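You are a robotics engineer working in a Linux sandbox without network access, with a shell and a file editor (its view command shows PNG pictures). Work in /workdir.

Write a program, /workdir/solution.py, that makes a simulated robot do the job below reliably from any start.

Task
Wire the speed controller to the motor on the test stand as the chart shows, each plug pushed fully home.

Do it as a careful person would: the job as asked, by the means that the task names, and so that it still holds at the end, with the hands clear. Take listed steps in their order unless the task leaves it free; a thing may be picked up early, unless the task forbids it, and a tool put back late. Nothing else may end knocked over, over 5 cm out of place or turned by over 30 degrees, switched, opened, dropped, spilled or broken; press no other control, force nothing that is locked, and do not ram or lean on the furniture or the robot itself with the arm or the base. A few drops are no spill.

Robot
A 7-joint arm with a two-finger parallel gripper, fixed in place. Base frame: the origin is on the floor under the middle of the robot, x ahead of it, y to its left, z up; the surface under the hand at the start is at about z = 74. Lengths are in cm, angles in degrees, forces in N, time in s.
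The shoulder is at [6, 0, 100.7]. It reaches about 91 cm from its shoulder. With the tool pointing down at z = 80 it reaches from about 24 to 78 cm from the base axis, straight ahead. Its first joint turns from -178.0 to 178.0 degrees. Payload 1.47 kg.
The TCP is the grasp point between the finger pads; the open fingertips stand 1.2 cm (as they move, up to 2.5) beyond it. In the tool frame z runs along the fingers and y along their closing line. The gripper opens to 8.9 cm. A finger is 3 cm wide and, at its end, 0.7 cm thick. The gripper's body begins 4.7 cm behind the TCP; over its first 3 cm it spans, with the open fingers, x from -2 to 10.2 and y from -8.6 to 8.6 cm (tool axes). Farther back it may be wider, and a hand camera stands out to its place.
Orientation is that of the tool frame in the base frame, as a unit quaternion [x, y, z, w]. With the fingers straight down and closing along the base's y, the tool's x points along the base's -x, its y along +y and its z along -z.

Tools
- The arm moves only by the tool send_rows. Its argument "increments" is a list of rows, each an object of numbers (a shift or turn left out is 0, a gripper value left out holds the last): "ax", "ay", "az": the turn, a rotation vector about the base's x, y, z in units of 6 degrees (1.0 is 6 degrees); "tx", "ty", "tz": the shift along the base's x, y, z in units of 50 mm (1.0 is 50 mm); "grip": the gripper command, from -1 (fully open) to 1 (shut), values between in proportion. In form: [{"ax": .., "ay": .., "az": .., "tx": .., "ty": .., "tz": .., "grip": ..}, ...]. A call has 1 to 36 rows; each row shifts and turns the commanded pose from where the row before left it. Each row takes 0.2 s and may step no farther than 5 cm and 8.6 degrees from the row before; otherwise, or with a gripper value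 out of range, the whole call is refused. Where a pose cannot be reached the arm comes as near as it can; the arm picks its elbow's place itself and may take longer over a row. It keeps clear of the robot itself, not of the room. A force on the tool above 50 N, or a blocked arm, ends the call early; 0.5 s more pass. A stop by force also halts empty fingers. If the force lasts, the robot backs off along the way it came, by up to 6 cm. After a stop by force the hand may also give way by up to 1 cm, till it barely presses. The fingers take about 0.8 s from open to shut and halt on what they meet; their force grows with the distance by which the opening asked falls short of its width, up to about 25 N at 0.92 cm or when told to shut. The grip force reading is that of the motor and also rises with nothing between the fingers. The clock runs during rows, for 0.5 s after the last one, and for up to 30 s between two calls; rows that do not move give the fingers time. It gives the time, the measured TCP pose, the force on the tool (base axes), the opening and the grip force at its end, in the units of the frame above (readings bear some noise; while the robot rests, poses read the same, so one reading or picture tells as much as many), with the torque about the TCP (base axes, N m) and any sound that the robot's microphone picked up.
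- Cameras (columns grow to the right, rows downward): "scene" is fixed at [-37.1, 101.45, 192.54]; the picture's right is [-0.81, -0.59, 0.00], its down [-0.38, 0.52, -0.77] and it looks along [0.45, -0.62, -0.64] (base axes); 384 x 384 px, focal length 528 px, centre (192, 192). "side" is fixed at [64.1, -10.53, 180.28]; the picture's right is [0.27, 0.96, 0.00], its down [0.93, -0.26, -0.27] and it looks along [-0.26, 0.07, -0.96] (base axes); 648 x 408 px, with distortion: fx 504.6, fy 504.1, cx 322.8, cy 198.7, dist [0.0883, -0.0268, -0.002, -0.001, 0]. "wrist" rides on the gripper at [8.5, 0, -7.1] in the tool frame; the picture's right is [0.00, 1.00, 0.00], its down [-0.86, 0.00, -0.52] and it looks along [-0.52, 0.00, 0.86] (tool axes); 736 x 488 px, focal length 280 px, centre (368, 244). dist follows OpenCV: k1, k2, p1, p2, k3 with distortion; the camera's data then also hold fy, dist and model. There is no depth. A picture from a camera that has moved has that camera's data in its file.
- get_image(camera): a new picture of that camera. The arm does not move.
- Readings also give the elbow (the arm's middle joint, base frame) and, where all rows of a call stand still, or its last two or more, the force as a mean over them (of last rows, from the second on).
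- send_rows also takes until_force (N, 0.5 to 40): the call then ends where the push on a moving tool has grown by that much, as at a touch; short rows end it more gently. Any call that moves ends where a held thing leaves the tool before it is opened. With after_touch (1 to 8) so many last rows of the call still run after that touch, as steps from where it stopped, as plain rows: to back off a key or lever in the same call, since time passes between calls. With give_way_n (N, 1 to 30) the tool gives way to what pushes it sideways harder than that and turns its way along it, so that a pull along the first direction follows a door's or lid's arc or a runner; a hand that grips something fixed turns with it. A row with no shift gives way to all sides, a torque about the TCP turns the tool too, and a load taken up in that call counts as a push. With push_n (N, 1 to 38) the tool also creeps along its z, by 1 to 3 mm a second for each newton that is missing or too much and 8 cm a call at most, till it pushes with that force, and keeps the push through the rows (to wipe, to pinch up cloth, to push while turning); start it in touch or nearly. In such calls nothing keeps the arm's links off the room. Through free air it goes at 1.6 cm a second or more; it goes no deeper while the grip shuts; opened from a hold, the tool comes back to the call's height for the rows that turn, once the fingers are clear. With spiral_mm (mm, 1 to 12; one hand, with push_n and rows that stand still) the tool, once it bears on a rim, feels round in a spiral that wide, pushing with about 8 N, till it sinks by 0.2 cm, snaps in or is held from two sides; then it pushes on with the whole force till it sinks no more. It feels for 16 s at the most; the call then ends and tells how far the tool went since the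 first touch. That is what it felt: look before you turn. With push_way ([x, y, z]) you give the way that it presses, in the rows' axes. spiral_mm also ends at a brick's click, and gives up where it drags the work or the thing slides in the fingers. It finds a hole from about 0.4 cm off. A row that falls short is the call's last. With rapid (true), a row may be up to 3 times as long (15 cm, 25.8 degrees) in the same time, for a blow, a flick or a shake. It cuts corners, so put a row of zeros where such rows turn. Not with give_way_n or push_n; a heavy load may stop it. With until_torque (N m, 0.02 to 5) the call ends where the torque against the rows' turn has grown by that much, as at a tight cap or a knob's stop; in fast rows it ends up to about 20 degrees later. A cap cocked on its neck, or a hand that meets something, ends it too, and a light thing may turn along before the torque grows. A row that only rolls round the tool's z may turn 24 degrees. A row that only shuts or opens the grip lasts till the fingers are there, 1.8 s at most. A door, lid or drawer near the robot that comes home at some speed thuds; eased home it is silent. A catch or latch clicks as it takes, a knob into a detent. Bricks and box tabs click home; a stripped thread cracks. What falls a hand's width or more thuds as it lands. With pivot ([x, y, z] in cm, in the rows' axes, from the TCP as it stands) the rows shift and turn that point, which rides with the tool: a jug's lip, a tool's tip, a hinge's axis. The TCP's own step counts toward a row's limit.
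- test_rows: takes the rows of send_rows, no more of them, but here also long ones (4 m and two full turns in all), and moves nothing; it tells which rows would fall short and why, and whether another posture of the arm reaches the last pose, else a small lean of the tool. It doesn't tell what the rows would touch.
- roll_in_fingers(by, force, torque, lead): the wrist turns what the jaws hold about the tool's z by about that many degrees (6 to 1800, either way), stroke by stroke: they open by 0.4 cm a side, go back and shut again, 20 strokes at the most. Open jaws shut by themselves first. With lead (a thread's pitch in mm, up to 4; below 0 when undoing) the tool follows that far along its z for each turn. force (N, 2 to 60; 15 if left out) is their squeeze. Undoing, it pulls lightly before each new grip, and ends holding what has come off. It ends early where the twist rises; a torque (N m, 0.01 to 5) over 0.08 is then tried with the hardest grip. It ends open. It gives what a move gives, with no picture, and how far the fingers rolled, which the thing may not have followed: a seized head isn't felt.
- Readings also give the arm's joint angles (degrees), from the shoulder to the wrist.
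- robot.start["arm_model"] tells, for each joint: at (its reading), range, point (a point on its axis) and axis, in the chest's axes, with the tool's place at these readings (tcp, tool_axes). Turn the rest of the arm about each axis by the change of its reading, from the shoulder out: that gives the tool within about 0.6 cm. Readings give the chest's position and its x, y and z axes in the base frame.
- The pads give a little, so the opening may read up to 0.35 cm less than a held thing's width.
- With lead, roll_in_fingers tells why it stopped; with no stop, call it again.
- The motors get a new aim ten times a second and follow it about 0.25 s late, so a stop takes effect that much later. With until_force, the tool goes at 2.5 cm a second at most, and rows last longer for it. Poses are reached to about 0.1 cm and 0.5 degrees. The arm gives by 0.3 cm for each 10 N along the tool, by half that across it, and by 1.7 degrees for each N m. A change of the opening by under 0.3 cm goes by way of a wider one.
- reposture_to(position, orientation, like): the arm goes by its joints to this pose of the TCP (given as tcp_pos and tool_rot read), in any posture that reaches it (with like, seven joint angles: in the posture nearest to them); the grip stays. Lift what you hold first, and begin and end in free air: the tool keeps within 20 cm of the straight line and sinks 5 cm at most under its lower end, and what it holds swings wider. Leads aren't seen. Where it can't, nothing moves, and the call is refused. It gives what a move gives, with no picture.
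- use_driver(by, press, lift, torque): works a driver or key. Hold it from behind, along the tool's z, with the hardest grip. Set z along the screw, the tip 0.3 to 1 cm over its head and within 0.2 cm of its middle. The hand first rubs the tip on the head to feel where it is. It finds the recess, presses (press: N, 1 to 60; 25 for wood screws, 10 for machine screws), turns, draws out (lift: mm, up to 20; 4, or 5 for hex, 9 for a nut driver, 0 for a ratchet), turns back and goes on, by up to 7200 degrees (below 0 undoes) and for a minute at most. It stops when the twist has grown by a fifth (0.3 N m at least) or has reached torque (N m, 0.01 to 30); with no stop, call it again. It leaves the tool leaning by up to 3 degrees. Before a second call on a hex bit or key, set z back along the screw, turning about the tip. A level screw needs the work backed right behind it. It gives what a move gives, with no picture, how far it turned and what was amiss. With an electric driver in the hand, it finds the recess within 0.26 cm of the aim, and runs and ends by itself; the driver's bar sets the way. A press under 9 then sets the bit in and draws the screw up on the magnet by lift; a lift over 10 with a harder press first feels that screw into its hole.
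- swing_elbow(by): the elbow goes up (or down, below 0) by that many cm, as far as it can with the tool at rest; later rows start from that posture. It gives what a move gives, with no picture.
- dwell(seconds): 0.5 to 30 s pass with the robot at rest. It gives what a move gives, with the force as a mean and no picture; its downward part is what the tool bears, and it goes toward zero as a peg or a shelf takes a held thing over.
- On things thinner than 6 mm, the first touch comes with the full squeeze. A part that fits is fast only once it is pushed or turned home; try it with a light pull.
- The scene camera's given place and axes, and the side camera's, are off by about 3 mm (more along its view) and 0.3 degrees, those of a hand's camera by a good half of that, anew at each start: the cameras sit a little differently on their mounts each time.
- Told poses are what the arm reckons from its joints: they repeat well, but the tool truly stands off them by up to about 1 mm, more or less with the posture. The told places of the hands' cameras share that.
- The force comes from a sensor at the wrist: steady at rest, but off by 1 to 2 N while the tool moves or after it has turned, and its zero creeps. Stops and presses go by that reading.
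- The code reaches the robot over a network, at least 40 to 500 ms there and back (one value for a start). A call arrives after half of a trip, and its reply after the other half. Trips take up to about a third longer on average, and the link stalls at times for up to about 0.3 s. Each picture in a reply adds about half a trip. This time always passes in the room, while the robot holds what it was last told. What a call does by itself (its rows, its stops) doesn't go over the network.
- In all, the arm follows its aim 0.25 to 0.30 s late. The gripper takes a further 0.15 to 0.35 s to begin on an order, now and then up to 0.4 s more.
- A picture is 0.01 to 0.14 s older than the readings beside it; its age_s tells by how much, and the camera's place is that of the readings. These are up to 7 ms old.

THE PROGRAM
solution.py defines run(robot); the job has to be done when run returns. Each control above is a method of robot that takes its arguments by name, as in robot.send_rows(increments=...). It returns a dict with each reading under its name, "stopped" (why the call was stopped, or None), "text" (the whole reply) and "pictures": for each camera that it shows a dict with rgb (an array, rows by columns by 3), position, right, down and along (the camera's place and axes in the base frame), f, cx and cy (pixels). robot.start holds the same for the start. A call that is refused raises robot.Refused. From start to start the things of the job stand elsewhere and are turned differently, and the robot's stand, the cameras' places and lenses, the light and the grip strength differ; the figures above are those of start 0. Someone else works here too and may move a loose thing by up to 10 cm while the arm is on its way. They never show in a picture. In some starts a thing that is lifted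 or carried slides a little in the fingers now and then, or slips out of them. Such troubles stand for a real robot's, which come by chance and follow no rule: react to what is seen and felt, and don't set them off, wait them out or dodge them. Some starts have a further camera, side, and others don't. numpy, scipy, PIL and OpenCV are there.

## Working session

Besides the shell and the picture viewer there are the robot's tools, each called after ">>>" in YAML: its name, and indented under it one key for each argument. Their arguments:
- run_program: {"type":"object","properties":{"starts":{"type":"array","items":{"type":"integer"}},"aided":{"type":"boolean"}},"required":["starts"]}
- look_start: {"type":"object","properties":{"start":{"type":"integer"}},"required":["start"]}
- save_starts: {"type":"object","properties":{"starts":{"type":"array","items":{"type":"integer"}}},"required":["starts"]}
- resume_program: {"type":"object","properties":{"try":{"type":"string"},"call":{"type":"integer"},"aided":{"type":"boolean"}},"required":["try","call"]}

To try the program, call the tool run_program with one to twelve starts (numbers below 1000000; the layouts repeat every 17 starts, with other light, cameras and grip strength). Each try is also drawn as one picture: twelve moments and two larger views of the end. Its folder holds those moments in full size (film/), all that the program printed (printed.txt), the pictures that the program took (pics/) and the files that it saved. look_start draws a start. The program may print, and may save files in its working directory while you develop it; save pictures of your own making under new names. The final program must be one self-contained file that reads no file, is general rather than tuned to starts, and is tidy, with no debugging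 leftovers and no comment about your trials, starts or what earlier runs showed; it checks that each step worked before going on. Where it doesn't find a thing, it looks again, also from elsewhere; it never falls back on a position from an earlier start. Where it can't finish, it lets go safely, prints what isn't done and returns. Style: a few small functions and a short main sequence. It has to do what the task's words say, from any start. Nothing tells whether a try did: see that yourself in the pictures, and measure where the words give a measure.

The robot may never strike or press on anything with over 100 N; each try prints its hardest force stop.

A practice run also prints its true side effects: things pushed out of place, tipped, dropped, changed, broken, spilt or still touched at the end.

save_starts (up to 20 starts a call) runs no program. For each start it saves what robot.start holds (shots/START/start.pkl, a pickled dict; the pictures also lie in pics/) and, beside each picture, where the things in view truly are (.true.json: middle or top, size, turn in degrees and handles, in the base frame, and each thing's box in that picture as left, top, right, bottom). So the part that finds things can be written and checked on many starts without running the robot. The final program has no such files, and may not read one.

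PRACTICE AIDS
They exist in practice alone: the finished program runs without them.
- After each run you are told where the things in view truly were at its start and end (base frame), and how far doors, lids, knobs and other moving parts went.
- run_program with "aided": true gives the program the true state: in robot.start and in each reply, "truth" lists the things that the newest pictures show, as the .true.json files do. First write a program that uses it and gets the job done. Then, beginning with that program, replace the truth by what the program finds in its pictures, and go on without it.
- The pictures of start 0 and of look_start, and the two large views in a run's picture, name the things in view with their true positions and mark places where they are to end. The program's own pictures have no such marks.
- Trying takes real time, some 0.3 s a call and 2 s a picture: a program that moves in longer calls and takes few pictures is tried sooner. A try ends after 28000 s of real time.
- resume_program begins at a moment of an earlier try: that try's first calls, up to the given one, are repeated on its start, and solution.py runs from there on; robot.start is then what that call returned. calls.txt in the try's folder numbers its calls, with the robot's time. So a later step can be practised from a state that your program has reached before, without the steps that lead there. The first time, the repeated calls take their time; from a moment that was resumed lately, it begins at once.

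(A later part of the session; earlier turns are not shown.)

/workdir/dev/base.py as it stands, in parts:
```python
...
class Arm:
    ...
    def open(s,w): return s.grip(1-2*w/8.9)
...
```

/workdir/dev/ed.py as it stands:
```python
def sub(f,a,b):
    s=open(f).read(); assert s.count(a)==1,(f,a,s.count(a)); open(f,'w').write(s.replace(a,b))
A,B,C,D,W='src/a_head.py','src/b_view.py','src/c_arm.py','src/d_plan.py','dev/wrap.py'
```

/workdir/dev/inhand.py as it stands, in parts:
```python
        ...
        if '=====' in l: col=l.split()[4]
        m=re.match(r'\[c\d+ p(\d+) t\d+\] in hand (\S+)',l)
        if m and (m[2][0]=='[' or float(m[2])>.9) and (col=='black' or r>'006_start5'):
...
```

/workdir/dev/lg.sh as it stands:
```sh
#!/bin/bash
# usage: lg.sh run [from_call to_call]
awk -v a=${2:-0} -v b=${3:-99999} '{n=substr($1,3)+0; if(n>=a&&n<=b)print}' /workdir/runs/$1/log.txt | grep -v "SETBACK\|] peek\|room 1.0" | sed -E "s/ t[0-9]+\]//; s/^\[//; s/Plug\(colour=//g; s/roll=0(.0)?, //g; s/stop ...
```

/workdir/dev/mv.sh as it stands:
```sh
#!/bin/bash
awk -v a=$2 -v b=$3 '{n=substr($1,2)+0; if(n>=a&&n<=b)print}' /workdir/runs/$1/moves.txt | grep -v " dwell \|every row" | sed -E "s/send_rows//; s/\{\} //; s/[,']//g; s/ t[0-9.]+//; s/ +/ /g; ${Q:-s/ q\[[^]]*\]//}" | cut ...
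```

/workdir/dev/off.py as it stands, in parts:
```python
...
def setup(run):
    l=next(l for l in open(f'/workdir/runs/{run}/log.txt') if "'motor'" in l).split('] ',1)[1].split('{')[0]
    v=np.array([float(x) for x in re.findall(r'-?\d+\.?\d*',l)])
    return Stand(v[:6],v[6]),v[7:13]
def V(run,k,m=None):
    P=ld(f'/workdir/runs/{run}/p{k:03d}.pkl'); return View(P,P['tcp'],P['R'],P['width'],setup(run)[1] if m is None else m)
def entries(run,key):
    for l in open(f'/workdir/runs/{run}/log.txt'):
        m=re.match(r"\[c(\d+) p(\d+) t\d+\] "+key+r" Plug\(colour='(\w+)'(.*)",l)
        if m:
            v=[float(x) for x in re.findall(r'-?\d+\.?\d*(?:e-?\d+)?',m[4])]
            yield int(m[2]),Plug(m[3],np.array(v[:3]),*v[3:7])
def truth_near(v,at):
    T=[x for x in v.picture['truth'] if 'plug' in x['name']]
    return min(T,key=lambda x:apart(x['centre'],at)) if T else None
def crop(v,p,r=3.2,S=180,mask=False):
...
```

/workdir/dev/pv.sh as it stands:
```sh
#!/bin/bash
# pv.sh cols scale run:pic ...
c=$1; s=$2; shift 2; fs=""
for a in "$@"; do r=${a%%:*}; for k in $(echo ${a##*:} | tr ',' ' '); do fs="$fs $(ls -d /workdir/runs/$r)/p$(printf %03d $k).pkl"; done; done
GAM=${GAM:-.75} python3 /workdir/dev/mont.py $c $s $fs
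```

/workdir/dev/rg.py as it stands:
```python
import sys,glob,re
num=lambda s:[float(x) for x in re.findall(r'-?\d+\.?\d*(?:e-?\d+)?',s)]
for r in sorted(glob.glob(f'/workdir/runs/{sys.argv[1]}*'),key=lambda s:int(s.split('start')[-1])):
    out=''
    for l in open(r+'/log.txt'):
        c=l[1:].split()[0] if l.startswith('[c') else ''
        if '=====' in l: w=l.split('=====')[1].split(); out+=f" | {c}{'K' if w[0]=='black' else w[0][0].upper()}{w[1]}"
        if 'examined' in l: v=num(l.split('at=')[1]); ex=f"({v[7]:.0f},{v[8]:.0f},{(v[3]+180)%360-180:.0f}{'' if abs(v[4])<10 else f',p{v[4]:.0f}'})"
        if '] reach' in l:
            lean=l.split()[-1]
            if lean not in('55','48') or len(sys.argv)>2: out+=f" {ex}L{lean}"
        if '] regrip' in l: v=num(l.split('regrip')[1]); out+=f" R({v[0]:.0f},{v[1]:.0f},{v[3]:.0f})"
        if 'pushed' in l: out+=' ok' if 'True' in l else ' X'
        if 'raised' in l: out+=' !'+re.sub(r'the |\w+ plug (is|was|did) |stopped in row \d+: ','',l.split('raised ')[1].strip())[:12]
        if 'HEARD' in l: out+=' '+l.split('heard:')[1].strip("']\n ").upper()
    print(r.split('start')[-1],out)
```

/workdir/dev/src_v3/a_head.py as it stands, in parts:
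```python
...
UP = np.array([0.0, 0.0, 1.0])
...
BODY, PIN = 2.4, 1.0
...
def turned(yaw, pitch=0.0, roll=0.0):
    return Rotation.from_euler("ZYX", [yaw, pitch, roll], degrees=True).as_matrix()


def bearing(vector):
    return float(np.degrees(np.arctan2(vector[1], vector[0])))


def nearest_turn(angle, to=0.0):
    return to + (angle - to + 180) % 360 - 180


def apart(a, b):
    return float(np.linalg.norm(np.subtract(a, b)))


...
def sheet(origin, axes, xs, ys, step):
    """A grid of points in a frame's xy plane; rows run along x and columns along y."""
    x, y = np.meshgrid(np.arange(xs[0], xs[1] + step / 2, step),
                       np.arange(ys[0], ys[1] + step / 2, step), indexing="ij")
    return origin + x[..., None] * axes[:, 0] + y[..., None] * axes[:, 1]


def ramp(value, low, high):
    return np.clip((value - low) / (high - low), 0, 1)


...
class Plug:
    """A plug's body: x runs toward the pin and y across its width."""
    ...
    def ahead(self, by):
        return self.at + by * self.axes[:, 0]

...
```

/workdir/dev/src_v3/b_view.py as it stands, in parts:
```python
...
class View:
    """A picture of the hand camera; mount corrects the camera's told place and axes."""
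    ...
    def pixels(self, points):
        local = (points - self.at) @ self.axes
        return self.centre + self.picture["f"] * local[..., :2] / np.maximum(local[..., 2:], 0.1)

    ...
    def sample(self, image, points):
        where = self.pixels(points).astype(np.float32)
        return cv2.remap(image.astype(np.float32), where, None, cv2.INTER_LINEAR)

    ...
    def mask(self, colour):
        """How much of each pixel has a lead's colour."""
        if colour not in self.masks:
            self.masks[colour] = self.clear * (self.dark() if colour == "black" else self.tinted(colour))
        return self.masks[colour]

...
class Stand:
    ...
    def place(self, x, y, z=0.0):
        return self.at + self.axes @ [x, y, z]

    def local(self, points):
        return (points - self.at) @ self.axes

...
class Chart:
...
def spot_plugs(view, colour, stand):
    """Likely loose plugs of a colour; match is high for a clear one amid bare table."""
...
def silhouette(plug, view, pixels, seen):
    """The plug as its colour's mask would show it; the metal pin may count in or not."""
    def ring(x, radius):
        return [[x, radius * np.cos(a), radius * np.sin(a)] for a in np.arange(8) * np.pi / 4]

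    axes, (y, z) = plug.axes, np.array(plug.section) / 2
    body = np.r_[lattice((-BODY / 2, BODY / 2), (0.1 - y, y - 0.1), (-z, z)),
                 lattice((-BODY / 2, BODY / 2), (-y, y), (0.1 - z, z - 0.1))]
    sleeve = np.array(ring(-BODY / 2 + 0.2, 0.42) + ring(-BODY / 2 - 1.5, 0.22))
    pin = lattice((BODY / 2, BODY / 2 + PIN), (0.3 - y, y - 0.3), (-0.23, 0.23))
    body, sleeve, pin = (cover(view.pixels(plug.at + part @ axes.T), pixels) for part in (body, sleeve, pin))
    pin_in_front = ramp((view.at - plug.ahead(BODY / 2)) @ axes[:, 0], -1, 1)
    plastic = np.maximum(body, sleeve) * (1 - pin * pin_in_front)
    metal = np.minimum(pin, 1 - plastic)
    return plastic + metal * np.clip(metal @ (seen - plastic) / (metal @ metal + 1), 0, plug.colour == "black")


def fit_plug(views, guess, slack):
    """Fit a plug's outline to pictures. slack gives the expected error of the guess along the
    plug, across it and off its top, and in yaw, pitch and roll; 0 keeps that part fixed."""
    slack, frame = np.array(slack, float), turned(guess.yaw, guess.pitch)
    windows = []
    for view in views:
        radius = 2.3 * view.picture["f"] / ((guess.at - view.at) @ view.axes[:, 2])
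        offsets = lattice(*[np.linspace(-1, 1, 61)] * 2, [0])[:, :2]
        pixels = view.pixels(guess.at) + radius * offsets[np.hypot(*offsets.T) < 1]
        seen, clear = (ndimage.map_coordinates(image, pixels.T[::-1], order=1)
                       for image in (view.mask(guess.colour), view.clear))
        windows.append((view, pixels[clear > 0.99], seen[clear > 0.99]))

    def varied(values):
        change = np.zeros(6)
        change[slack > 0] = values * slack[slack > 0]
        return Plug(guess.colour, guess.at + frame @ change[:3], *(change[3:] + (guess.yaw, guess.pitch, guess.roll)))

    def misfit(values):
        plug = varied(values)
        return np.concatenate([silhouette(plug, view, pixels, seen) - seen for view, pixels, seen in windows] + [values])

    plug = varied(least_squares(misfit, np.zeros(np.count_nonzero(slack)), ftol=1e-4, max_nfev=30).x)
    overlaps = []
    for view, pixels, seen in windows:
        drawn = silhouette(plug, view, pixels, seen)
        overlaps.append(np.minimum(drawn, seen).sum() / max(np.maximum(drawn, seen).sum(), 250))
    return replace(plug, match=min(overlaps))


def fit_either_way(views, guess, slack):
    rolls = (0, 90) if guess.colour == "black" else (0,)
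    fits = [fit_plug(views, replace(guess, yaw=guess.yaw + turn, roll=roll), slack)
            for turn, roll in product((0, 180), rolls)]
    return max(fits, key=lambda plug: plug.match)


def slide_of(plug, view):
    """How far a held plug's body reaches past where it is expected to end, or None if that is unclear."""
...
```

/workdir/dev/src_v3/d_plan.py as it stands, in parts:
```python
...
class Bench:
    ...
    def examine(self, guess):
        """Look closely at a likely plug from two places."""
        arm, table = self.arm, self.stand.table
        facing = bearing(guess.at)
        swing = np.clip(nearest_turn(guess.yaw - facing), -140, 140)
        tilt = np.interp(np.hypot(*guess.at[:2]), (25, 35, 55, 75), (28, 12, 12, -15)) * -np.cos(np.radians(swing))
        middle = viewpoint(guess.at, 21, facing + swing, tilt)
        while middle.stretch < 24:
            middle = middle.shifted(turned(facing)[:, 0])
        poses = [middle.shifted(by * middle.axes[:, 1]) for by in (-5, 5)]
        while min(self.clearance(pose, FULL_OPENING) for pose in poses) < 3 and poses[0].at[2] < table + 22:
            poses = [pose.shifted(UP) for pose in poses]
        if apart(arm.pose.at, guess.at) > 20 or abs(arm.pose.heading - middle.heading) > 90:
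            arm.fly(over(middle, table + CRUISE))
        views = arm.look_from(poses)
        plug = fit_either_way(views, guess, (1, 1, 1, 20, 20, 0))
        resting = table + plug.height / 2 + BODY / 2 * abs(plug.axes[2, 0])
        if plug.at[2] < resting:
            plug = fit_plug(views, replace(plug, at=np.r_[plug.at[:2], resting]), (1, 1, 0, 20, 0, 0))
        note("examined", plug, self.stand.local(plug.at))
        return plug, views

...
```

View /workdir/v/m.png

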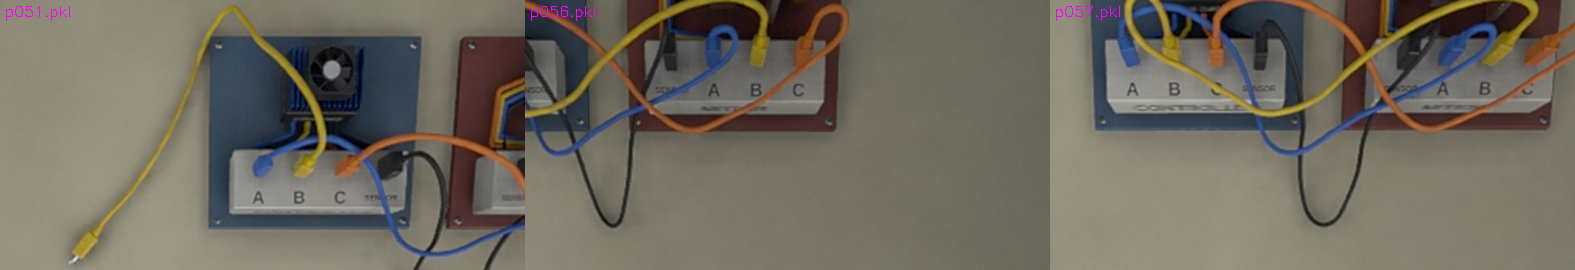

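```bash
cd /workdir && (python3 dev/rg.py 008; python3 dev/rg.py 007; python3 dev/rg.py 006) | sed -E 's/ \([^)]*\)L-?[0-9]+//g; s/ R\([^)]*\)//g; s/\| c[0-9]+//g; s/ ok//g' | cut -c1-150
```

```text
0  K2 K1 B2 X X X X !not snap in B2 !arm fell sho !arm fell sho B1 !arm fell sho !arm fell sho POP, THUD THUD, THUD !not in finge Y2 !robot refuse Y1 
1  !robot refuse K2 K1 B2 !force on too B2 !not in finge B2 !not in finge O2 O1 !not in finge O1 !not snap in Y2 Y1 B2 B1 !arm fell sho !arm fell sho 
2  K2 K1 B2 !not in finge B2 !held thing l B2 Y2 Y1 !arm fell sho O2 !arm fell sho !arm fell sho X !not in finge O2 X X X O1 POP O1 POP B1 !arm fell s
3  K2 K1 B2 B1 O2 !arm fell sho O1 !not in finge O1 X X X !not snap in Y2 Y1 O1 !not in finge O1 !not in finge
4  K2 K1 X B2 !not snap in B2 !no found tha B2 !no found tha O2 O1 Y2 Y1 B2 !fingers came B2 !fingers came
5  K2 !force on too K2 !no found tha K2 !no found tha B2 B1 Y2 Y1 O2 O1 POP O1 POP K2 !fingers came K2 !no found tha O1
7  K2 K1 !not in finge K1 !not in finge B2 B1 O2 O1 Y2 Y1 !robot refuse K1 X X X !not snap in K1 THUD
9  K2 K1 B2 B1 !arm fell sho Y2 Y1 !arm fell sho !arm fell sho O2 !arm fell sho !arm fell sho O1
10  K2 K1 X B2 B1 Y2 Y1 O2 O1
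11  K2 K1 POP K1 !not in finge B2 !no found tha B2 !no found tha B2 !no found tha O2 O1 Y2 Y1 K1 B2 !fingers came B2 !fingers came
12  K2 K1 B2 B1 O2 O1 Y2 Y1
13  K2 X !not in finge K2 K1 B2 B1 Y2 Y1 !arm fell sho !arm fell sho O2 !arm fell sho !arm fell sho O1 X !arm fell sho
0  K[('motor', !not in finge K[('motor', !not in finge B[('motor', B[('motor', Y[('motor', Y[('controller', !fingers came Y[('controller', POP O[('mot
1  !robot refuse K[('motor', !not in finge K[('motor', !not in finge B[('motor', !not in finge B[('motor', !no found tha O[('motor', !force on too O[(
12  K[('motor', !not in finge K[('motor', !not in finge B[('motor', !not in finge B[('motor', !no found tha O[('motor', !not in finge O[('motor', !no 
15  K[('motor', !not in finge K[('motor', !not in finge B[('motor', B[('motor', !not in finge B[('motor', Y[('motor', Y[('controller', !not in finge Y
0  K0 K1 K2 K3 K4 B0 B1 Y0 Y1 O0 O1
1  K0 K1 K2 K3 K4 B0 B1 B2 B3 B4 Y0 Y1 O0 O1 O2 O3 O4
6  K0 K1 K2 K3 K4 B0 B1 Y0 Y1 O0 O1
8  K0 K1 K2 K3 K4 B0 B1 Y0 Y1 Y2 Y3 O0 O1
9  K0 K1 K2 K3 K4 B0 B1 B2 Y0 Y1 Y2 O0 O1
12  K0 K1 K2 K3 K4 B0 B1 B2 Y0 Y1 Y2 Y3 X Y4 X O0 O1 O2 O3 O4
14  K0 K1 K2 K3 K4 B0 B1 X B2 Y0 Y1 O0 O1 O2 O3 O4
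15  K0 K1 K2 K3 K4 B0 B1 B2 X B3 Y0 Y1 O0 O1 O2 O3 O4
```

```bash
cd /workdir && for a in "20 151 180" "24 155 187" "25 152 182" "28 149 216" "31 598 628" "32 480 513" "18 31 61" "33 35 103"; do set -- $a; echo -n "S$1"; dev/lg.sh 013_start$1 $2 $3 | grep -v "guesses\|=====" | sed 's/crosses False//; s/raised the//' | tr '\n' ' '; echo; done; grep -h "caged" runs/013*/log.txt | awk '{print $NF}' | sort -n | tr '\n' ' '
```

```text
S20 c163 p27 examined blue  216.91 12.81 0.83 [-15.29 -21.1 0.8 ]; room 0.83 c164 p27 reach -143.08 0 c171 p27  c172 p27 regrip [-16. -16. 0.55] -149.99 7 c178 p28 caged -1.15;  blue plug did not stay where it was laid 
S24 c167 p27 examined blue  210.86 26.13 0.76 [-7.67 -24.5 1.05]; room 0.90 c168 p27 reach -149.13 0 c175 p27  c176 p27 regrip [-16. -18. 0.55] -149.93 15 c182 p28 caged -0.62 c185 p28  blue plug is not in the fingers 
S25 c165 p27 examined blue  240.54 2.94 0.76 [-5.59 -31.7 0.71]; room 0.94 c166 p27 reach -119.45 0 c173 p27  c174 p27 regrip [-16. -20. 0.55] -149.92 7 c180 p28 caged -3.1;  blue plug did not stay where it was laid 
S28 c161 p27 examined blue  256.72 7.28 0.75 [-4.7 -30.05 0.76]; room 0.83 c162 p27 reach -103.27 0 c169 p27  c170 p27 regrip [-13. -22. 0.55] -105.18 15 c176 p28 caged 0.77 c179 p28 shut 1.15 0.09 c181 p29 in hand 1.43 0.45 1.15 c184 p29 shut 1.15 0.07 c186 p30 in hand 1.33 0.62 1.15 c189 p30 shut 1.15 0.17 c191 p31 in hand 1.30 0.65 1.15 c194 p31 shut 1.15 0.18 c196 p32 in hand 1.36 0.52 1.15 c199 p33 in hand 1.89 0.02 1.12 c200 p33 regrip [-16. -14. 0.55] -150.18 15 c206 p34 caged 0.70 c209 p34 shut 1.09 0.14 c211 p35 in hand 1.28 0.87 1.09 c214 p35  blue plug is not in the fingers 
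S31 c610 p112 examined blue  229.67 10.10 0.83 [-7.99 -27.17 0.78]; room 0.99 c611 p112 reach -130.32 0 c619 p112  c620 p112 regrip [-16. -18. 0.55] -150.17 15 c626 p113 caged -1.29;  blue plug did not stay where it was laid 
S32 c492 p81 examined orange  172.97 1.83 0.80 [-14.99 -36.97 0.59] c493 p81 reach -187.02 0 c501 p81  c502 p81 regrip [-14. -32. 0.55] -149.95 7 c508 p82 caged 1.12 c511 p82  orange plug is not in the fingers 
S18 c43 p11 examined black  155.51 -1.46 0.86 [3.21 28.99 0.53] c44 p11 reach 155.51 0 c52 p11  c53 p11 regrip [-6. 36. 0.5] 149.97 7 c59 p12 caged -1.87;  black plug did not stay where it was laid 
S33 c46 p11 examined black  191.86 0.24 0.85 [1.18 32.07 0.5 ] c47 p11 reach 191.86 0 c55 p11  c56 p11 regrip [-5. 34. 0.5] 149.75 7 c62 p12 caged -1.97;  black plug did not stay where it was laid c77 p15 examined black  192.74 0.33 0.86 [-4.08 24.41 0.51] c78 p15 reach 192.74 0 c86 p15  c87 p15 regrip [-10. 26. 0.5] 179.75 7 c93 p16 caged 0.0 c94 p16 shut 1.72 0.17 c96 p17 in hand 1.35 0.02 1.72 c97 p17  force on the tool changed by as much as was asked;  c98 p17 regrip [-9. 30. 0.5] 119.75 15 
-3.5 -3.1 -1.97 -1.87 -1.29 -1.19 -1.15 -0.62 -0.17 -0.14 -0.14 -0.12 -0.07 -0.04 -0.02 0.0 0.0 0.0 0.0 0.0 0.0 0.02 0.02 0.05 0.05 0.07 0.07 0.10 0.10 0.10 0.17 0.20 0.45 0.70 0.77 1.12 
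```

```bash
cd /workdir && CROP=230,130,510,430 dev/pv.sh 6 1 013_start20:25,28 013_start24:26,28 013_start25:26,28 013_start28:29,35 013_start32:80,82 013_start18:12 013_start33:12; dev/mv.sh 013_start33 96 97; dev/mv.sh 013_start32 503 511|cut -c1-90
```

```text
c96 pic 17 [([45.7 22.6 74.5] -94.0 90)]
c97 23 {until_force: 8} [46.85 21.83 87.75] F[-4.1 -6.4 -1.2] w1.72 stopped in row 11: the force on the tool changed by as much as was asked; the comm
c503 10 {until_force: 8} [42.16 -50.46 78.33] F[1.8 0.2 -0.1] w1.12 
c504 21 {until_force: 3} [42.2 -50.48 76.83] F[-0.1 0.2 0.9] w1.07 stopped in row 17: the 
c505 2 [42.2 -50.48 76.83] F[-0.2 0.0 0.5] w1.4 
c506 24 {until_force: 15} [43.97 -49.39 76.85] F[-1.9 2.3 -2.3] w1.4 
c508 pic 82 [([39.8 -50.7 74.5] -81.0 90)]
c509 2 [43.93 -49.39 76.8] F[-1.6 2.2 -2.5] w1.52 
c510 8 {until_force: 15} [42.9 -50.04 76.94] F[0.1 0.0 0.0] w1.52 
c511 2 [42.95 -49.96 76.98] F[-0.1 0.1 -0.1] w0.25 
```

View /workdir/v/m.png

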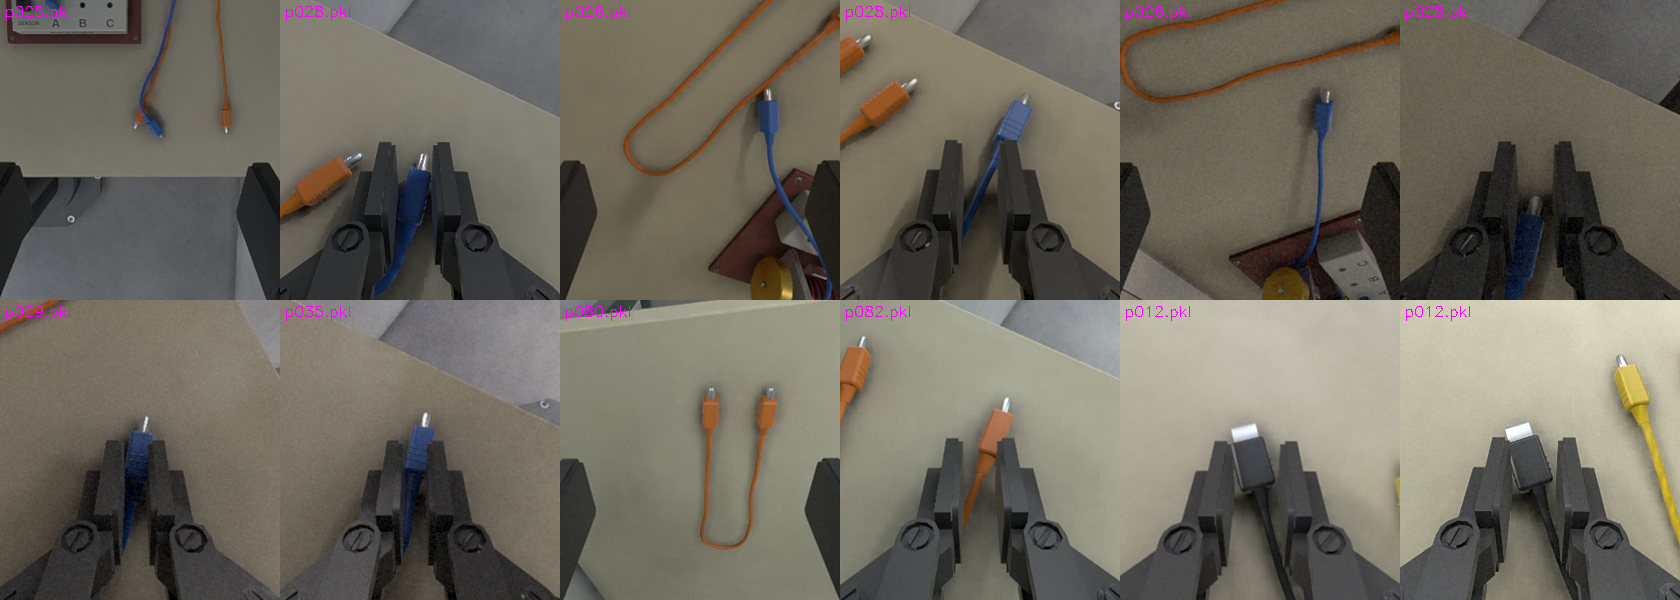

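```bash
cd /workdir && cat > /tmp/t.py <<'E'
exec(open('dev/off.py').read())
for run,x,y in (('013_start18',-6,36),('013_start33',-5,34)):
    st,_=setup(run); v=V(run,12); p=Plug('black',st.place(x,y,.5),150)
    print(slide_of(p,v),v.pixels(p.ahead(1.2)+.5*UP),v.picture['tcp'],v.picture['width'],p.at,truth_near(v,p.at)['centre'])
ims=[]
for run,ks in (('013_start17',(15,16,18)),('013_start23',(15,16)),('013_start31',(16,17)),('013_start32',(16,17)),('013_start18',(19,))):
    for k in ks:
        v=V(run,k); e=min(entries(run,'examined'),key=lambda e:abs(e[0]-k-.4))[1]; c=v.pixels(e.at)
        f=lambda im:cv2.resize(cv2.getRectSubPix(im.astype('f4'),(75,75),tuple(map(float,c))),None,fx=2,fy=2)
        L=np.log(v.rgb+4); bg=np.dstack([cv2.medianBlur(v.picture['rgb'][...,i].copy(),61) for i in range(3)]); d=L-np.log(bg+4.)
        g=lambda a:np.dstack([np.clip(f(a),0,1)*255]*3)
        ims.append(np.vstack([f(v.rgb),g(v.mask('black')),g(np.exp(d[...,1])),g((d[...,2]-d[...,:2].mean(2))*3)]))
        i,j=c[::-1].astype(int); print(v.rgb[i,j].round(),bg[i,j],end=' ')
cv2.imwrite('v/m.png',np.hstack(ims)[...,::-1])
E
python3 /tmp/t.py; dev/mv.sh 013_start18 54 59 | cut -c1-120
```

```text
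-1.875 [367.35 271.51] [36.82 31.41 76.8 ] 2.01 [35.07 32.51 74.47] [34.3, 32.6, 74.5]
-1.9749999999999999 [363.5  268.07] [53.09 29.48 76.85] 2.0 [51.24 30.47 74.52] [50.6, 30.5, 74.5]
[33. 31. 28.] [107 102  91] [25. 24. 23.] [104 102  92] [48. 46. 41.] [105 100  88] [60. 60. 55.] [85 78 59] [76. 75. 68.] [89 82 63] [73. 78. 79.] [137 136 117] [59. 63. 65.] [128 127 107] [46. 47. 46.] [143 143 121] [41. 43. 41.] [137 137 118] [24. 25. 26.] [63 61 56] c54 8 {until_force: 8} [34.97 32.45 78.23] F[0.1 -0.2 -0.3] w1.67 
c55 21 {until_force: 3} [35.1 32.5 76.7] F[-0.1 -0.1 0.4] w1.67 stopped in row 17: the force on the tool changed by as m
c56 2 [35.09 32.49 76.7] F[-0.1 0.0 0.0] w2.01 
c57 24 {until_force: 15} [36.83 31.46 76.81] F[0.0 0.3 -0.4] w2.01 
c59 pic 12 [([34.3 32.6 74.5] -106.0 90)][ WARN:0@0.739] global loadsave.cpp:1063 imwrite_ Unsupported depth image for selected encoder is fallbacked to CV_8U.
```

View /workdir/v/m.png

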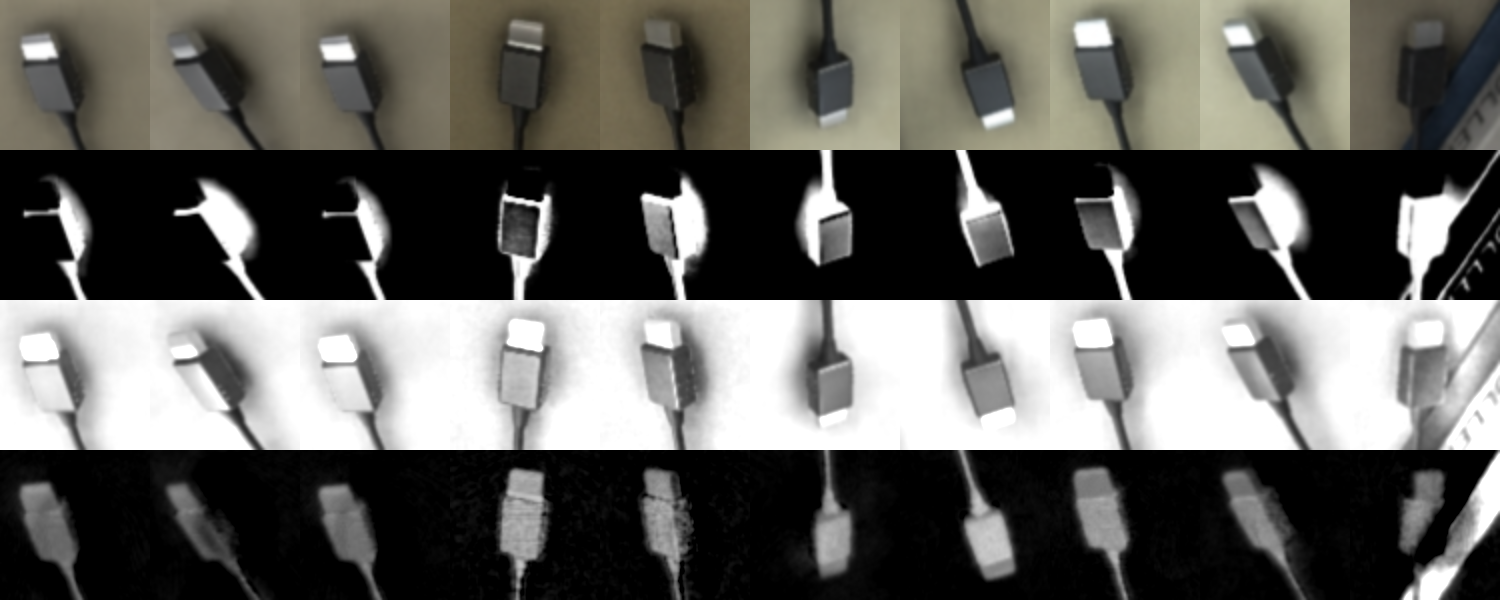

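```bash
cd /workdir && cat > dev/blk2.py <<'E'
exec(open('dev/off.py').read())
old=View.dark
def mk(a,b,c,d,e,f):
    def dark(self):
        around = ndimage.grey_closing(cv2.blur(self.value, (5, 5)), size=71)
        light=self.value / (around + 1)
        grey = ramp(self.saturation * light, 0.2, 0.13)
        plates = ramp(cv2.blur(self.saturation * (abs(self.hue - 70) > 50), (3, 3)), 0.24, 0.36)
        cooler = np.log((self.rgb + 4) / (cv2.medianBlur(self.picture["rgb"], 61) + 4.0)) @ [-0.5, -0.5, 1]
        return np.maximum(ramp(light,a,b)*grey, ramp(light,c,d)*ramp(cooler,e,f)*ramp(cooler,.55,.4))*(1-plates)
    return dark
cases=[]
for r in sorted(glob.glob('runs/008*')+glob.glob('runs/013*')):
    run=r[5:]; seen=[]
    for k,p in entries(run,'examined'):
        if p.colour!='black': continue
        P=pickle.load(open(f'{r}/p{k:03d}.pkl','rb')); T=[t for t in P['truth'] if t['name']=='sensor plug' and apart(t['centre'],p.at)<2.5]
        if T and all(apart(T[0]['centre'],s)>.5 for s in seen) and len(seen)<4: seen.append(T[0]['centre']); cases.append((run,k,p,T[0]))
def ev(f):
    View.dark=f; R=[]
    for run,k,p,t in cases:
        vs=[V(run,k-1),V(run,k)]; yaw=t['yaw']-90; tc=np.array(t['centre'])-.5*turned(yaw)[:,0]
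        q=fit_either_way(vs,Plug('black',np.r_[tc[:2]+[.2,-.2],74.55],yaw+8),(1,1,1,20,20,0))
        e=(q.ahead(.5)-t['centre'])@turned(yaw); R.append([*e,nearest_turn(q.yaw-yaw),q.pitch,q.match,q.on_edge!=(t['centre'][2]>74.7)])
        if '-v' in sys.argv and (q.match<.7 or abs(e).max()>.3 or R[-1][-1]): print(run,k,np.array(R[-1]),t['centre'][2],t['tilt'])
    R=np.array(R); print(len(R),'mean',R.mean(0),'p90',np.percentile(abs(R),90,0)[:5],'match',np.sort(R[:,5])[:6],flush=True)
for a in eval(sys.argv[1]): ev(mk(*a) if a else old)
E
python3 dev/blk2.py "[None,(.35,.18,1.05,.9,.04,.1)]" & python3 dev/blk2.py "[(.42,.22,1.05,.9,.04,.1)]" -v; wait
```

```text
008_start1 17 [-0.06  0.   -0.56 -1.18  1.52  0.8   1.  ] 74.9 90
008_start10 18 [ -1.14  -0.03  -0.21 178.9   11.72   0.78   0.  ] 74.9 90
008_start11 11 [ 0.05  0.07 -0.31  1.13  1.62  0.84  0.  ] 74.5 90
008_start11 61 [-0.   -0.06 -0.42  0.32  4.5   0.84  0.  ] 74.6 90
008_start12 17 [-0.1  -0.03 -0.28 -0.11  1.53  0.78  1.  ] 74.9 90
008_start13 11 [ 0.16 -0.08  0.29 -1.41 -5.28  0.63  0.  ] 74.5 90
008_start13 32 [ 0.1  -0.21 -0.82 -5.22 18.17  0.74  0.  ] 75.0 90
008_start2 17 [  0.04   0.13  -0.16 176.6   27.21   0.75   1.  ] 74.9 62
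008_start4 17 [ 0.05  0.08 -0.31  0.01  1.37  0.83  1.  ] 74.9 90
008_start5 14 [  0.27   0.09   0.91   2.75 -14.96   0.58   0.  ] 74.5 90
008_start7 19 [ -0.21  -0.17   1.05 -97.8  -45.69   0.58   0.  ] 75.0 80
008_start7 23 [  -0.26   -0.22    1.32 -105.13  -57.04    0.54    0.  ] 75.2 65
008_start7 59 [  -0.36    0.14    1.2  -161.42  -79.42    0.62    1.  ] 75.2 66
008_start9 16 [ -1.28  -0.04  -0.35 174.91  16.82   0.71   0.  ] 75.0 90
013_start17 11 [ 0.04  0.05 -0.34  1.07  2.46  0.8   0.  ] 74.5 90
013_start17 16 [-0.11 -0.01 -0.43 -1.78 -2.56  0.72  1.  ] 74.8 90
013_start17 33 [-0.15  0.07 -0.48 -1.51 -0.36  0.79  0.  ] 74.7 90
013_start18 20 [ 0.09 -0.05 -0.16  2.03  3.68  0.78  1.  ] 74.9 84
013_start18 30 [  0.36   0.23  -0.67 178.95   3.81   0.65   1.  ] 75.0 90
013_start21 17 [ 0.02  0.04 -0.16 -0.29  0.    0.8   1.  ] 74.8 90
013_start22 11 [-0.22 -0.11 -0.14 -0.14 -5.16  0.67  0.  ] 74.5 90
013_start23 16 [ 0.07 -0.05 -0.33 -0.23  3.15  0.79  1.  ] 74.9 90
013_start24 16 [  0.2    0.18   1.07   6.78 -78.65   0.53   1.  ] 74.9 88
013_start25 16 [-0.14  0.02 -0.76  0.12 16.7   0.74  1.  ] 75.0 90
013_start31 11 [-0.45  0.08 -0.18  0.98  3.2   0.65  0.  ] 74.5 90
013_start31 17 [ 0.11 -0.03 -0.35  0.7   3.16  0.82  0.  ] 74.7 90
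013_start31 99 [ 0.03 -0.05 -0.31 -0.69  0.61  0.81  0.  ] 74.5 90
013_start32 17 [-0.01 -0.02 -0.31 -0.15  2.42  0.81  1.  ] 74.8 90
013_start33 25 [-0.22 -0.1  -0.68 -3.03 14.95  0.74  1.  ] 75.0 90
64 mean [-0.02 -0.   -0.1   8.29 -2.13  0.78  0.22] p90 [  0.26   0.14   0.74 102.93  16.78] match [0.53 0.54 0.58 0.58 0.62 0.63]
64 mean [ -0.15  -0.06  -0.29 -10.91   0.96   0.75   0.3 ] p90 [  0.59   0.36   0.9  142.41  19.09] match [0.49 0.53 0.53 0.56 0.58 0.58]
64 mean [-0.02 -0.   -0.07  0.34 -2.76  0.76  0.22] p90 [  0.4    0.17   0.72 170.58  16.31] match [0.5  0.51 0.55 0.59 0.59 0.63]
```

```bash
cd /workdir && cat > /tmp/t.py <<'E'
import sys; sys.argv[1:]=['[]']
exec(open('dev/blk2.py').read())
View.dark=mk(.42,.22,1.05,.9,.04,.1)
ims=[]
for run,k,p,t in cases:
    if (run[-2:],k) in (('10',18),('t9',16),('17',11),('17',16),('22',11),('24',16),('25',16),('31',11),('23',16),('13',11)):
        vs=[V(run,k-1),V(run,k)]; yaw=t['yaw']-90; tc=np.array(t['centre'])-.5*turned(yaw)[:,0]
        q=Plug('black',tc,yaw,0,90*(tc[2]>74.7))
        ims.append(np.vstack([crop(v,q,S=150,mask=m) for v in vs for m in (0,1)])); print(run,k,t['foot_top_z'],end='; ')
cv2.imwrite('v/m.png',np.hstack(ims)[...,::-1])
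E
python3 /tmp/t.py
```

```text
008_start10 18 [74.0, 75.8]; 008_start13 11 [74.0, 75.0]; 008_start9 16 [74.0, 76.0]; 013_start17 11 [74.0, 75.0]; 013_start17 16 [74.0, 75.6]; 013_start22 11 [74.0, 75.0]; 013_start23 16 [74.0, 75.7]; 013_start24 16 [74.0, 75.8]; 013_start25 16 [74.0, 75.9]; 013_start31 11 [74.0, 75.0]; 
```

View /workdir/v/m.png

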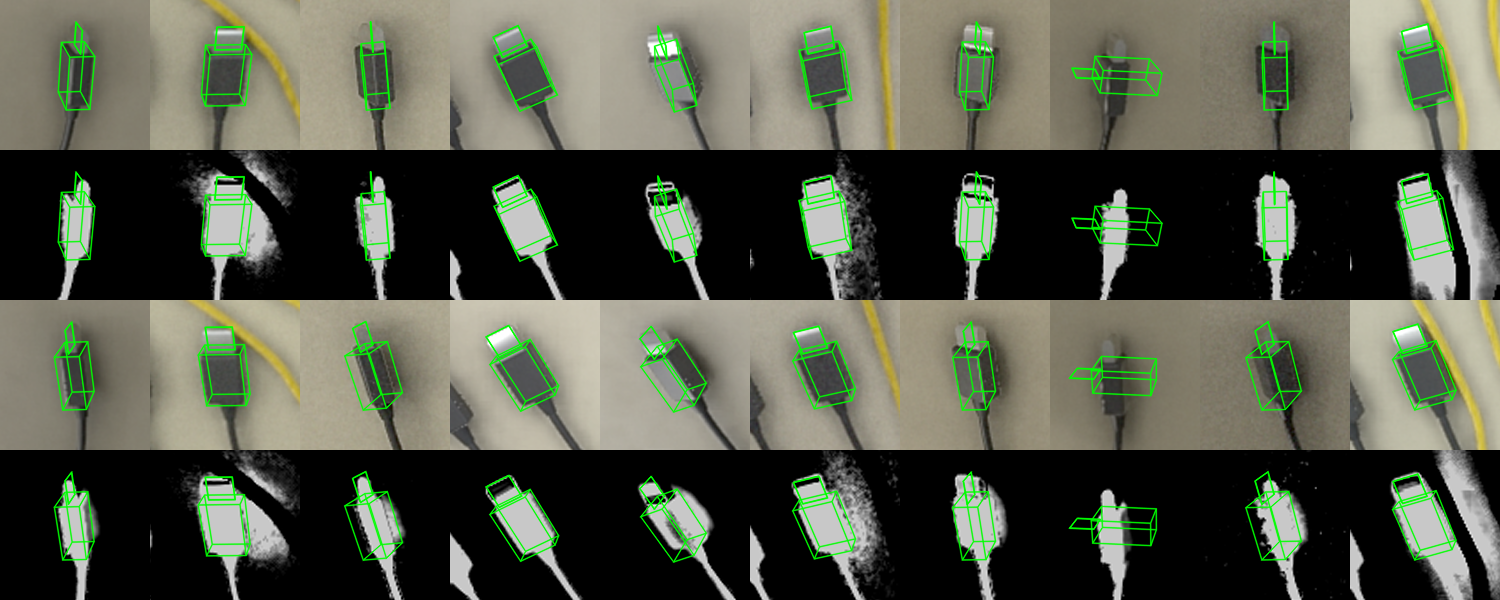

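```bash
cd /workdir && cat > /tmp/e.py <<'E'
exec(open('dev/ed.py').read())
sub(B,'''        around = ndimage.grey_closing(cv2.blur(self.value, (5, 5)), size=71)
        grey = ramp(self.saturation * self.value / (around + 1), 0.2, 0.13)
        plates = ramp(cv2.blur(self.saturation * (abs(self.hue - 70) > 50), (3, 3)), 0.24, 0.36)
        return ramp(self.value / (around + 1), 0.62, 0.32) * grey * (1 - plates)
''','''        """Black plastic is much darker than its surroundings or, where it shines, greyer."""
        light = self.value / (ndimage.grey_closing(cv2.blur(self.value, (5, 5)), size=71) + 1)
        coolness = np.clip(128 + 150 * np.log(self.rgb + 4) @ [-0.5, -0.5, 1], 0, 255)
        cooler = coolness - cv2.medianBlur(coolness.round().astype(np.uint8), 71)
        matt = ramp(light, 0.42, 0.22) * ramp(self.saturation * light, 0.2, 0.13)
        shiny = ramp(light, 1.05, 0.9) * ramp(cooler, 6, 15)
        plates = ramp(cv2.blur(self.saturation * (abs(self.hue - 70) > 50), (3, 3)), 0.24, 0.36)
        return np.maximum(matt, shiny) * (1 - plates)
''')
sub(B,'''ring(-BODY / 2 - 1.5, 0.22))''','''ring(-BODY / 2 - 1.9, 0.2))''')
sub(B,'''        radius = 2.3 * view''','''        radius = 2.8 * view''')
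sub(B,'''np.linspace(-1, 1, 61)''','''np.linspace(-1, 1, 71)''')
sub(B,"rolls = (0, 90) if","rolls = (0, 60, 120) if")
sub(D,"(1, 1, 1, 20, 20, 0))","(1, 1, 1, 20, 20, 30 * (guess.colour == \"black\")))")
E
python3 /tmp/e.py; cat > dev/blk2.py <<'E'
exec(open('dev/off.py').read())
cases=[]; black=sys.argv[1]=='k'
for r in sorted(glob.glob('runs/008*')*black+glob.glob('runs/013*')):
    run=r[5:]; seen=[]
    for k,p in entries(run,'examined'):
        if (p.colour=='black')!=black: continue
        P=pickle.load(open(f'{r}/p{k:03d}.pkl','rb')); T=[t for t in P['truth'] if t['name']==('sensor plug' if black else 'bullet plug') and apart(t['centre'],p.at)<2.5]
        if T and all(apart(T[0]['centre'],s)>.5 for s in seen) and len(seen)<(4 if black else 9): seen.append(T[0]['centre']); cases.append((run,k,p,min(T,key=lambda t:apart(t['centre'],p.at))))
R=[]
for run,k,p,t in cases:
    vs=[V(run,k-1),V(run,k)]; yaw=t['yaw']-90
    if 45<abs(nearest_turn(yaw-p.yaw))<135: yaw=p.yaw+nearest_turn(4*(yaw-p.yaw))/4
    tc=np.array(t['centre'])-.5*turned(yaw)[:,0]
    q=fit_either_way(vs,Plug(p.colour,np.r_[tc[:2]+[.2,-.2],74.55],yaw+8),(1,1,1,20,20,30*black))
    e=(q.ahead(.5)-t['centre'])@turned(yaw); R.append([*e,nearest_turn(q.yaw-yaw),abs(q.pitch)-abs(90-t['tilt']),q.match])
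    if (q.match<.7 or abs(e).max()>.35): print(run,k,np.array(R[-1]),round(q.roll),t['centre'][2],t['tilt'])
R=np.array(R); print(len(R),'mean',np.median(R,0),'p90',np.percentile(abs(R),90,0)[:5],'match',np.sort(R[:,5])[:6],flush=True)
E
python3 dev/blk2.py k > /tmp/k.txt & python3 dev/blk2.py b; wait; cat /tmp/k.txt
```

```text
013_start20 39 [-0.02  0.03 -0.41  0.14  5.05  0.81] 0 74.8 90
013_start20 48 [ -0.03   0.03  -0.26 -25.77  -0.42   0.69] 0 74.9 73
013_start22 52 [ -0.09  -0.06  -0.36 -21.55   2.7    0.83] 0 74.9 78
013_start23 130 [-0.13  0.01 -0.01 -1.38  0.71  0.51] 0 74.5 90
013_start23 135 [-0.06  0.04  0.05 -0.18  0.27  0.64] 0 74.5 90
86 mean [-0.05  0.   -0.13 -0.37  2.35  0.82] p90 [ 0.15  0.09  0.26 23.66  3.68] match [0.51 0.64 0.69 0.71 0.72 0.73]
008_start1 17 [-0.11  0.04 -0.53 -0.2   2.4   0.78] -13 74.9 90
008_start13 32 [ 0.   -0.14 -0.58 -3.85  9.93  0.71] 121 75.0 90
008_start5 14 [ -0.34  -0.13   1.43 174.4   16.53   0.47] 137 74.5 90
013_start17 16 [-0.17  0.04 -0.45 -0.47  2.32  0.78] -6 74.8 90
013_start17 33 [-0.15  0.06 -0.39 -0.98  0.65  0.79] -3 74.7 90
013_start18 30 [  0.07   0.1   -0.17 178.7    3.29   0.63] 121 75.0 90
013_start25 16 [-0.21  0.02 -0.54 -0.3   8.91  0.77] 139 75.0 90
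013_start33 25 [-0.21 -0.07 -0.46 -2.2   6.44  0.74] 17 75.0 90
64 mean [ 0.01 -0.01 -0.08 -0.13  2.04  0.8 ] p90 [0.16 0.09 0.37 2.48 6.16] match [0.47 0.63 0.7  0.7  0.71 0.71]
```

```bash
cd /workdir && sed -i 's/    if 45<abs(nearest_turn(yaw-p.yaw))<135: yaw=p.yaw+nearest_turn(4\*(yaw-p.yaw))\/4/    if 20<abs(nearest_turn(yaw-p.yaw))<160 or not black: yaw=p.yaw/' dev/blk2.py && (time python3 dev/blk2.py b) 2>&1 | grep -v "^user\|^sys\|^$" & cd /workdir; cat > /tmp/t.py <<'E'
exec(open('dev/off.py').read())
bad=0;n=0;fp=[]
for r in sorted(glob.glob('runs/013*')+glob.glob('runs/008*')):
    run=r[5:]; st,_=setup(run); c=None; ks=[]
    for l in open(r+'/log.txt'):
        if '=====' in l: c=l.split('=====')[1].split()[0]
        if '] guesses' in l and c=='black': ks.append(int(l.split()[1][1:]))
    for k in ks[:3]:
        v=V(run,k); G=spot_plugs(v,'black',st); T=[t['centre'] for t in v.picture['truth'] if t['name']=='sensor plug' and 74<t['centre'][2]<77]
        tp=[max([g.match for g in G if apart(g.at,t)<1.6],default=0) for t in T]; f=[g for g in G if all(apart(g.at,t)>2.5 for t in T)]; n+=1
        if min(tp,default=1)<.62 or (f and f[0].match>.52): print(run,k,np.array(tp),f and (st.local(f[0].at)[:2],round(f[0].match,2)))
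print(n)
E
python3 /tmp/t.py; wait
```

```text
013_start20 39 [-0.02  0.03 -0.41 -0.5   5.01  0.81] 0 74.8 90
013_start20 48 [-0.04  0.01 -0.26 -1.64 -0.19  0.69] 0 74.9 73
013_start22 52 [-0.06 -0.09 -0.36 -0.1   2.49  0.83] 0 74.9 78
013_start23 130 [-0.13  0.01 -0.01 -0.44  0.74  0.51] 0 74.5 90
013_start23 135 [-0.06  0.04  0.05 -0.02  0.26  0.64] 0 74.5 90
86 mean [-0.06  0.   -0.14 -0.05  2.25  0.82] p90 [0.16 0.09 0.26 0.55 3.57] match [0.51 0.64 0.69 0.71 0.72 0.73]
real	0m19.288s
008_start10 9 [0.8  0.82] (array([-2.63,  2.09]), 0.63)
008_start10 16 [0.81] (array([-2.69,  2.11]), 0.61)
008_start12 15 [0.77] (array([ -3.33, -18.69]), 0.52)
008_start13 9 [0.75 0.78] (array([-3.5 ,  3.04]), 0.55)
008_start13 23 [0.84 0.76] (array([-3.41,  2.74]), 0.58)
008_start2 15 [0.74] (array([-2.86,  2.24]), 0.56)
008_start3 15 [0.86] (array([ -0.24, -18.69]), 0.64)
008_start5 9 [0.8  0.81] (array([-3.37,  2.91]), 0.53)
008_start5 12 [0.53 0.53] (array([-3.46,  2.95]), 0.54)
008_start5 15 [0.53 0.53] (array([-3.53,  3.2 ]), 0.56)
008_start7 21 [0.61] (array([-3.2, 18.9]), 0.49)
008_start9 14 [0.78] (array([-2.48,  2.12]), 0.64)
013_start17 14 [0.77] (array([-3.35,  2.61]), 0.54)
013_start17 17 [0.79] (array([-3.59,  3.57]), 0.61)
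013_start18 18 [0.64] (array([-3.29,  2.67]), 0.53)
013_start20 15 [0.87] (array([ -0.33, -18.42]), 0.62)
013_start22 9 [0.78 0.79] (array([-2.59,  2.12]), 0.63)
013_start22 15 [] (array([-2.44,  2.12]), 0.62)
013_start23 14 [0.8] (array([-3.57,  3.2 ]), 0.53)
013_start23 17 [0.78] (array([-3.71,  4.1 ]), 0.66)
013_start25 9 [0.78 0.8 ] (array([-3.36,  2.69]), 0.53)
013_start25 14 [0.8] (array([ -1.3 , -18.22]), 0.58)
013_start31 9 [0.79 0.79] (array([ -0.29, -18.34]), 0.71)
013_start31 15 [0.78] (array([ -0.56, -18.56]), 0.7)
013_start31 18 [0.77] (array([-3.72,  3.53]), 0.59)
013_start32 9 [0.77 0.78] (array([-2.53,  2.12]), 0.6)
60
```

```bash
cd /workdir && cat > /tmp/t.py <<'E'
exec(open('dev/off.py').read())
def s2(plug, view,f=.35,o=8):
    step, half, axes = 0.025, f*plug.width, turned(plug.yaw, plug.pitch)
    points = sheet(plug.ahead(BODY / 2) + plug.height / 2 * axes[:, 2], axes, (-4.5, 3.0), (-half, half), step)
    profile = -np.log(view.sample(view.rgb[...,1], points).mean(axis=1)+o)
    drops = np.correlate(profile, np.r_[np.full(40, 1 / 40), np.full(20, -1 / 20)])
    slides = np.arange(len(drops)) * step - 3.5
    best = np.argmax(drops * np.interp(slides, (-3.5, 0, 2.5), (0.5, 1, 0.2)))
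    return slides[best] if drops[best] > 0.2 else 9
R=[]
for r in sorted(glob.glob('runs/013*')+glob.glob('runs/008*')):
    run=r[5:]; c=None
    for l in open(r+'/log.txt'):
        if '=====' in l: c=l.split('=====')[1].split()[0]
        if ('] in hand' in l or '] caged' in l) and c=='black':
            k=int(l.split()[1][1:]); v=V(run,k); P=v.picture; t=truth_near(v,P['tcp']+3*P['R'][:,2])
            if not t or apart(t['centre'],P['tcp']+3*P['R'][:,2])>2.5: continue
            yaw=bearing(P['R'][:,1])+90; pit=55-np.degrees(np.arctan2(P['R'][2,0],-P['R'][2,2]))
            p=Plug('black',np.array(t['centre']),yaw,pit,90*(P['width']<1.45)); p=replace(p,at=p.ahead(-.5))
            R.append([slide_of(p,v) or 0,s2(p,v),s2(p,v,.35,30),s2(p,v,.42,30)])
            if abs(np.array(R[-1])).max()>.35: print(run,k,np.array(R[-1]),P['width'])
R=np.array(R); print(len(R),np.median(R,0),np.percentile(abs(R),90,0))
E
python3 /tmp/t.py
```

```text
166 [0. 0. 0. 0.] [0.1  0.09 0.1  0.1 ]
```

```bash
cd /workdir && python3 - <<'E'
s=open('/tmp/t.py').read()
s=s.replace("p=replace(p,at=p.ahead(-.5))","p=replace(p,at=p.ahead(-1.2)-((p.at-P['tcp'])@P['R'][:,1])*P['R'][:,1])").replace("R.append([slide_of(p,v) or 0,s2(p,v),s2(p,v,.35,30),s2(p,v,.42,30)])","R.append(np.array([slide_of(p,v) or 0,s2(p,v),s2(p,v,.35,30),s2(p,v,.42,30)])-.7)")
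exec(s)
E
```

```text
008_start7 62 [ 0.1  -1.55  0.13  0.1 ] 0.99
008_start7 63 [ 0.   -1.62  0.    0.  ] 0.99
008_start7 67 [-1.65 -1.67  0.    0.  ] 1.03
008_start7 68 [-1.67 -1.67  0.03  0.  ] 0.99
008_start7 69 [-1.32 -1.67  0.08  0.05] 0.99
008_start7 70 [-1.27 -1.72  0.03  0.03] 0.99
008_start7 74 [-1.57 -1.55  0.1   0.1 ] 0.99
008_start7 78 [ 0.03 -1.57  0.05  0.03] 0.99
013_start17 66 [-1.9   0.05  0.08  0.05] 2.05
013_start17 67 [-1.9   0.03  0.03  0.  ] 1.95
013_start18 12 [-2.12 -0.03 -0.03 -0.05] 2.01
013_start21 12 [-2.02  0.08  0.08  0.08] 2.01
013_start21 13 [-2.08  0.    0.03  0.03] 1.8
013_start23 87 [-1.82  0.    0.    0.  ] 2.0
013_start23 88 [-1.82  0.03  0.03  0.03] 1.73
013_start23 89 [-1.93  0.    0.    0.  ] 1.73
013_start23 90 [-1.95  0.    0.    0.  ] 1.73
013_start31 14 [-2.12  0.    0.03  0.  ] 1.75
013_start31 31 [-2.12  0.    0.    0.  ] 1.71
013_start31 48 [-2.05  0.08  0.08  0.08] 1.71
013_start31 63 [-2.08  0.03  0.03  0.03] 1.67
013_start31 80 [-2.12 -0.03 -0.03 -0.03] 1.67
013_start32 12 [-2.1   0.03  0.03  0.03] 2.0
013_start32 54 [-2.1   0.05  0.08  0.05] 1.75
013_start33 12 [-2.02  0.03  0.03  0.03] 2.0
013_start33 22 [-2.08  0.    0.    0.  ] 1.68
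166 [-0.03 -0.03  0.    0.  ] [1.82 0.11 0.1  0.1 ]
```

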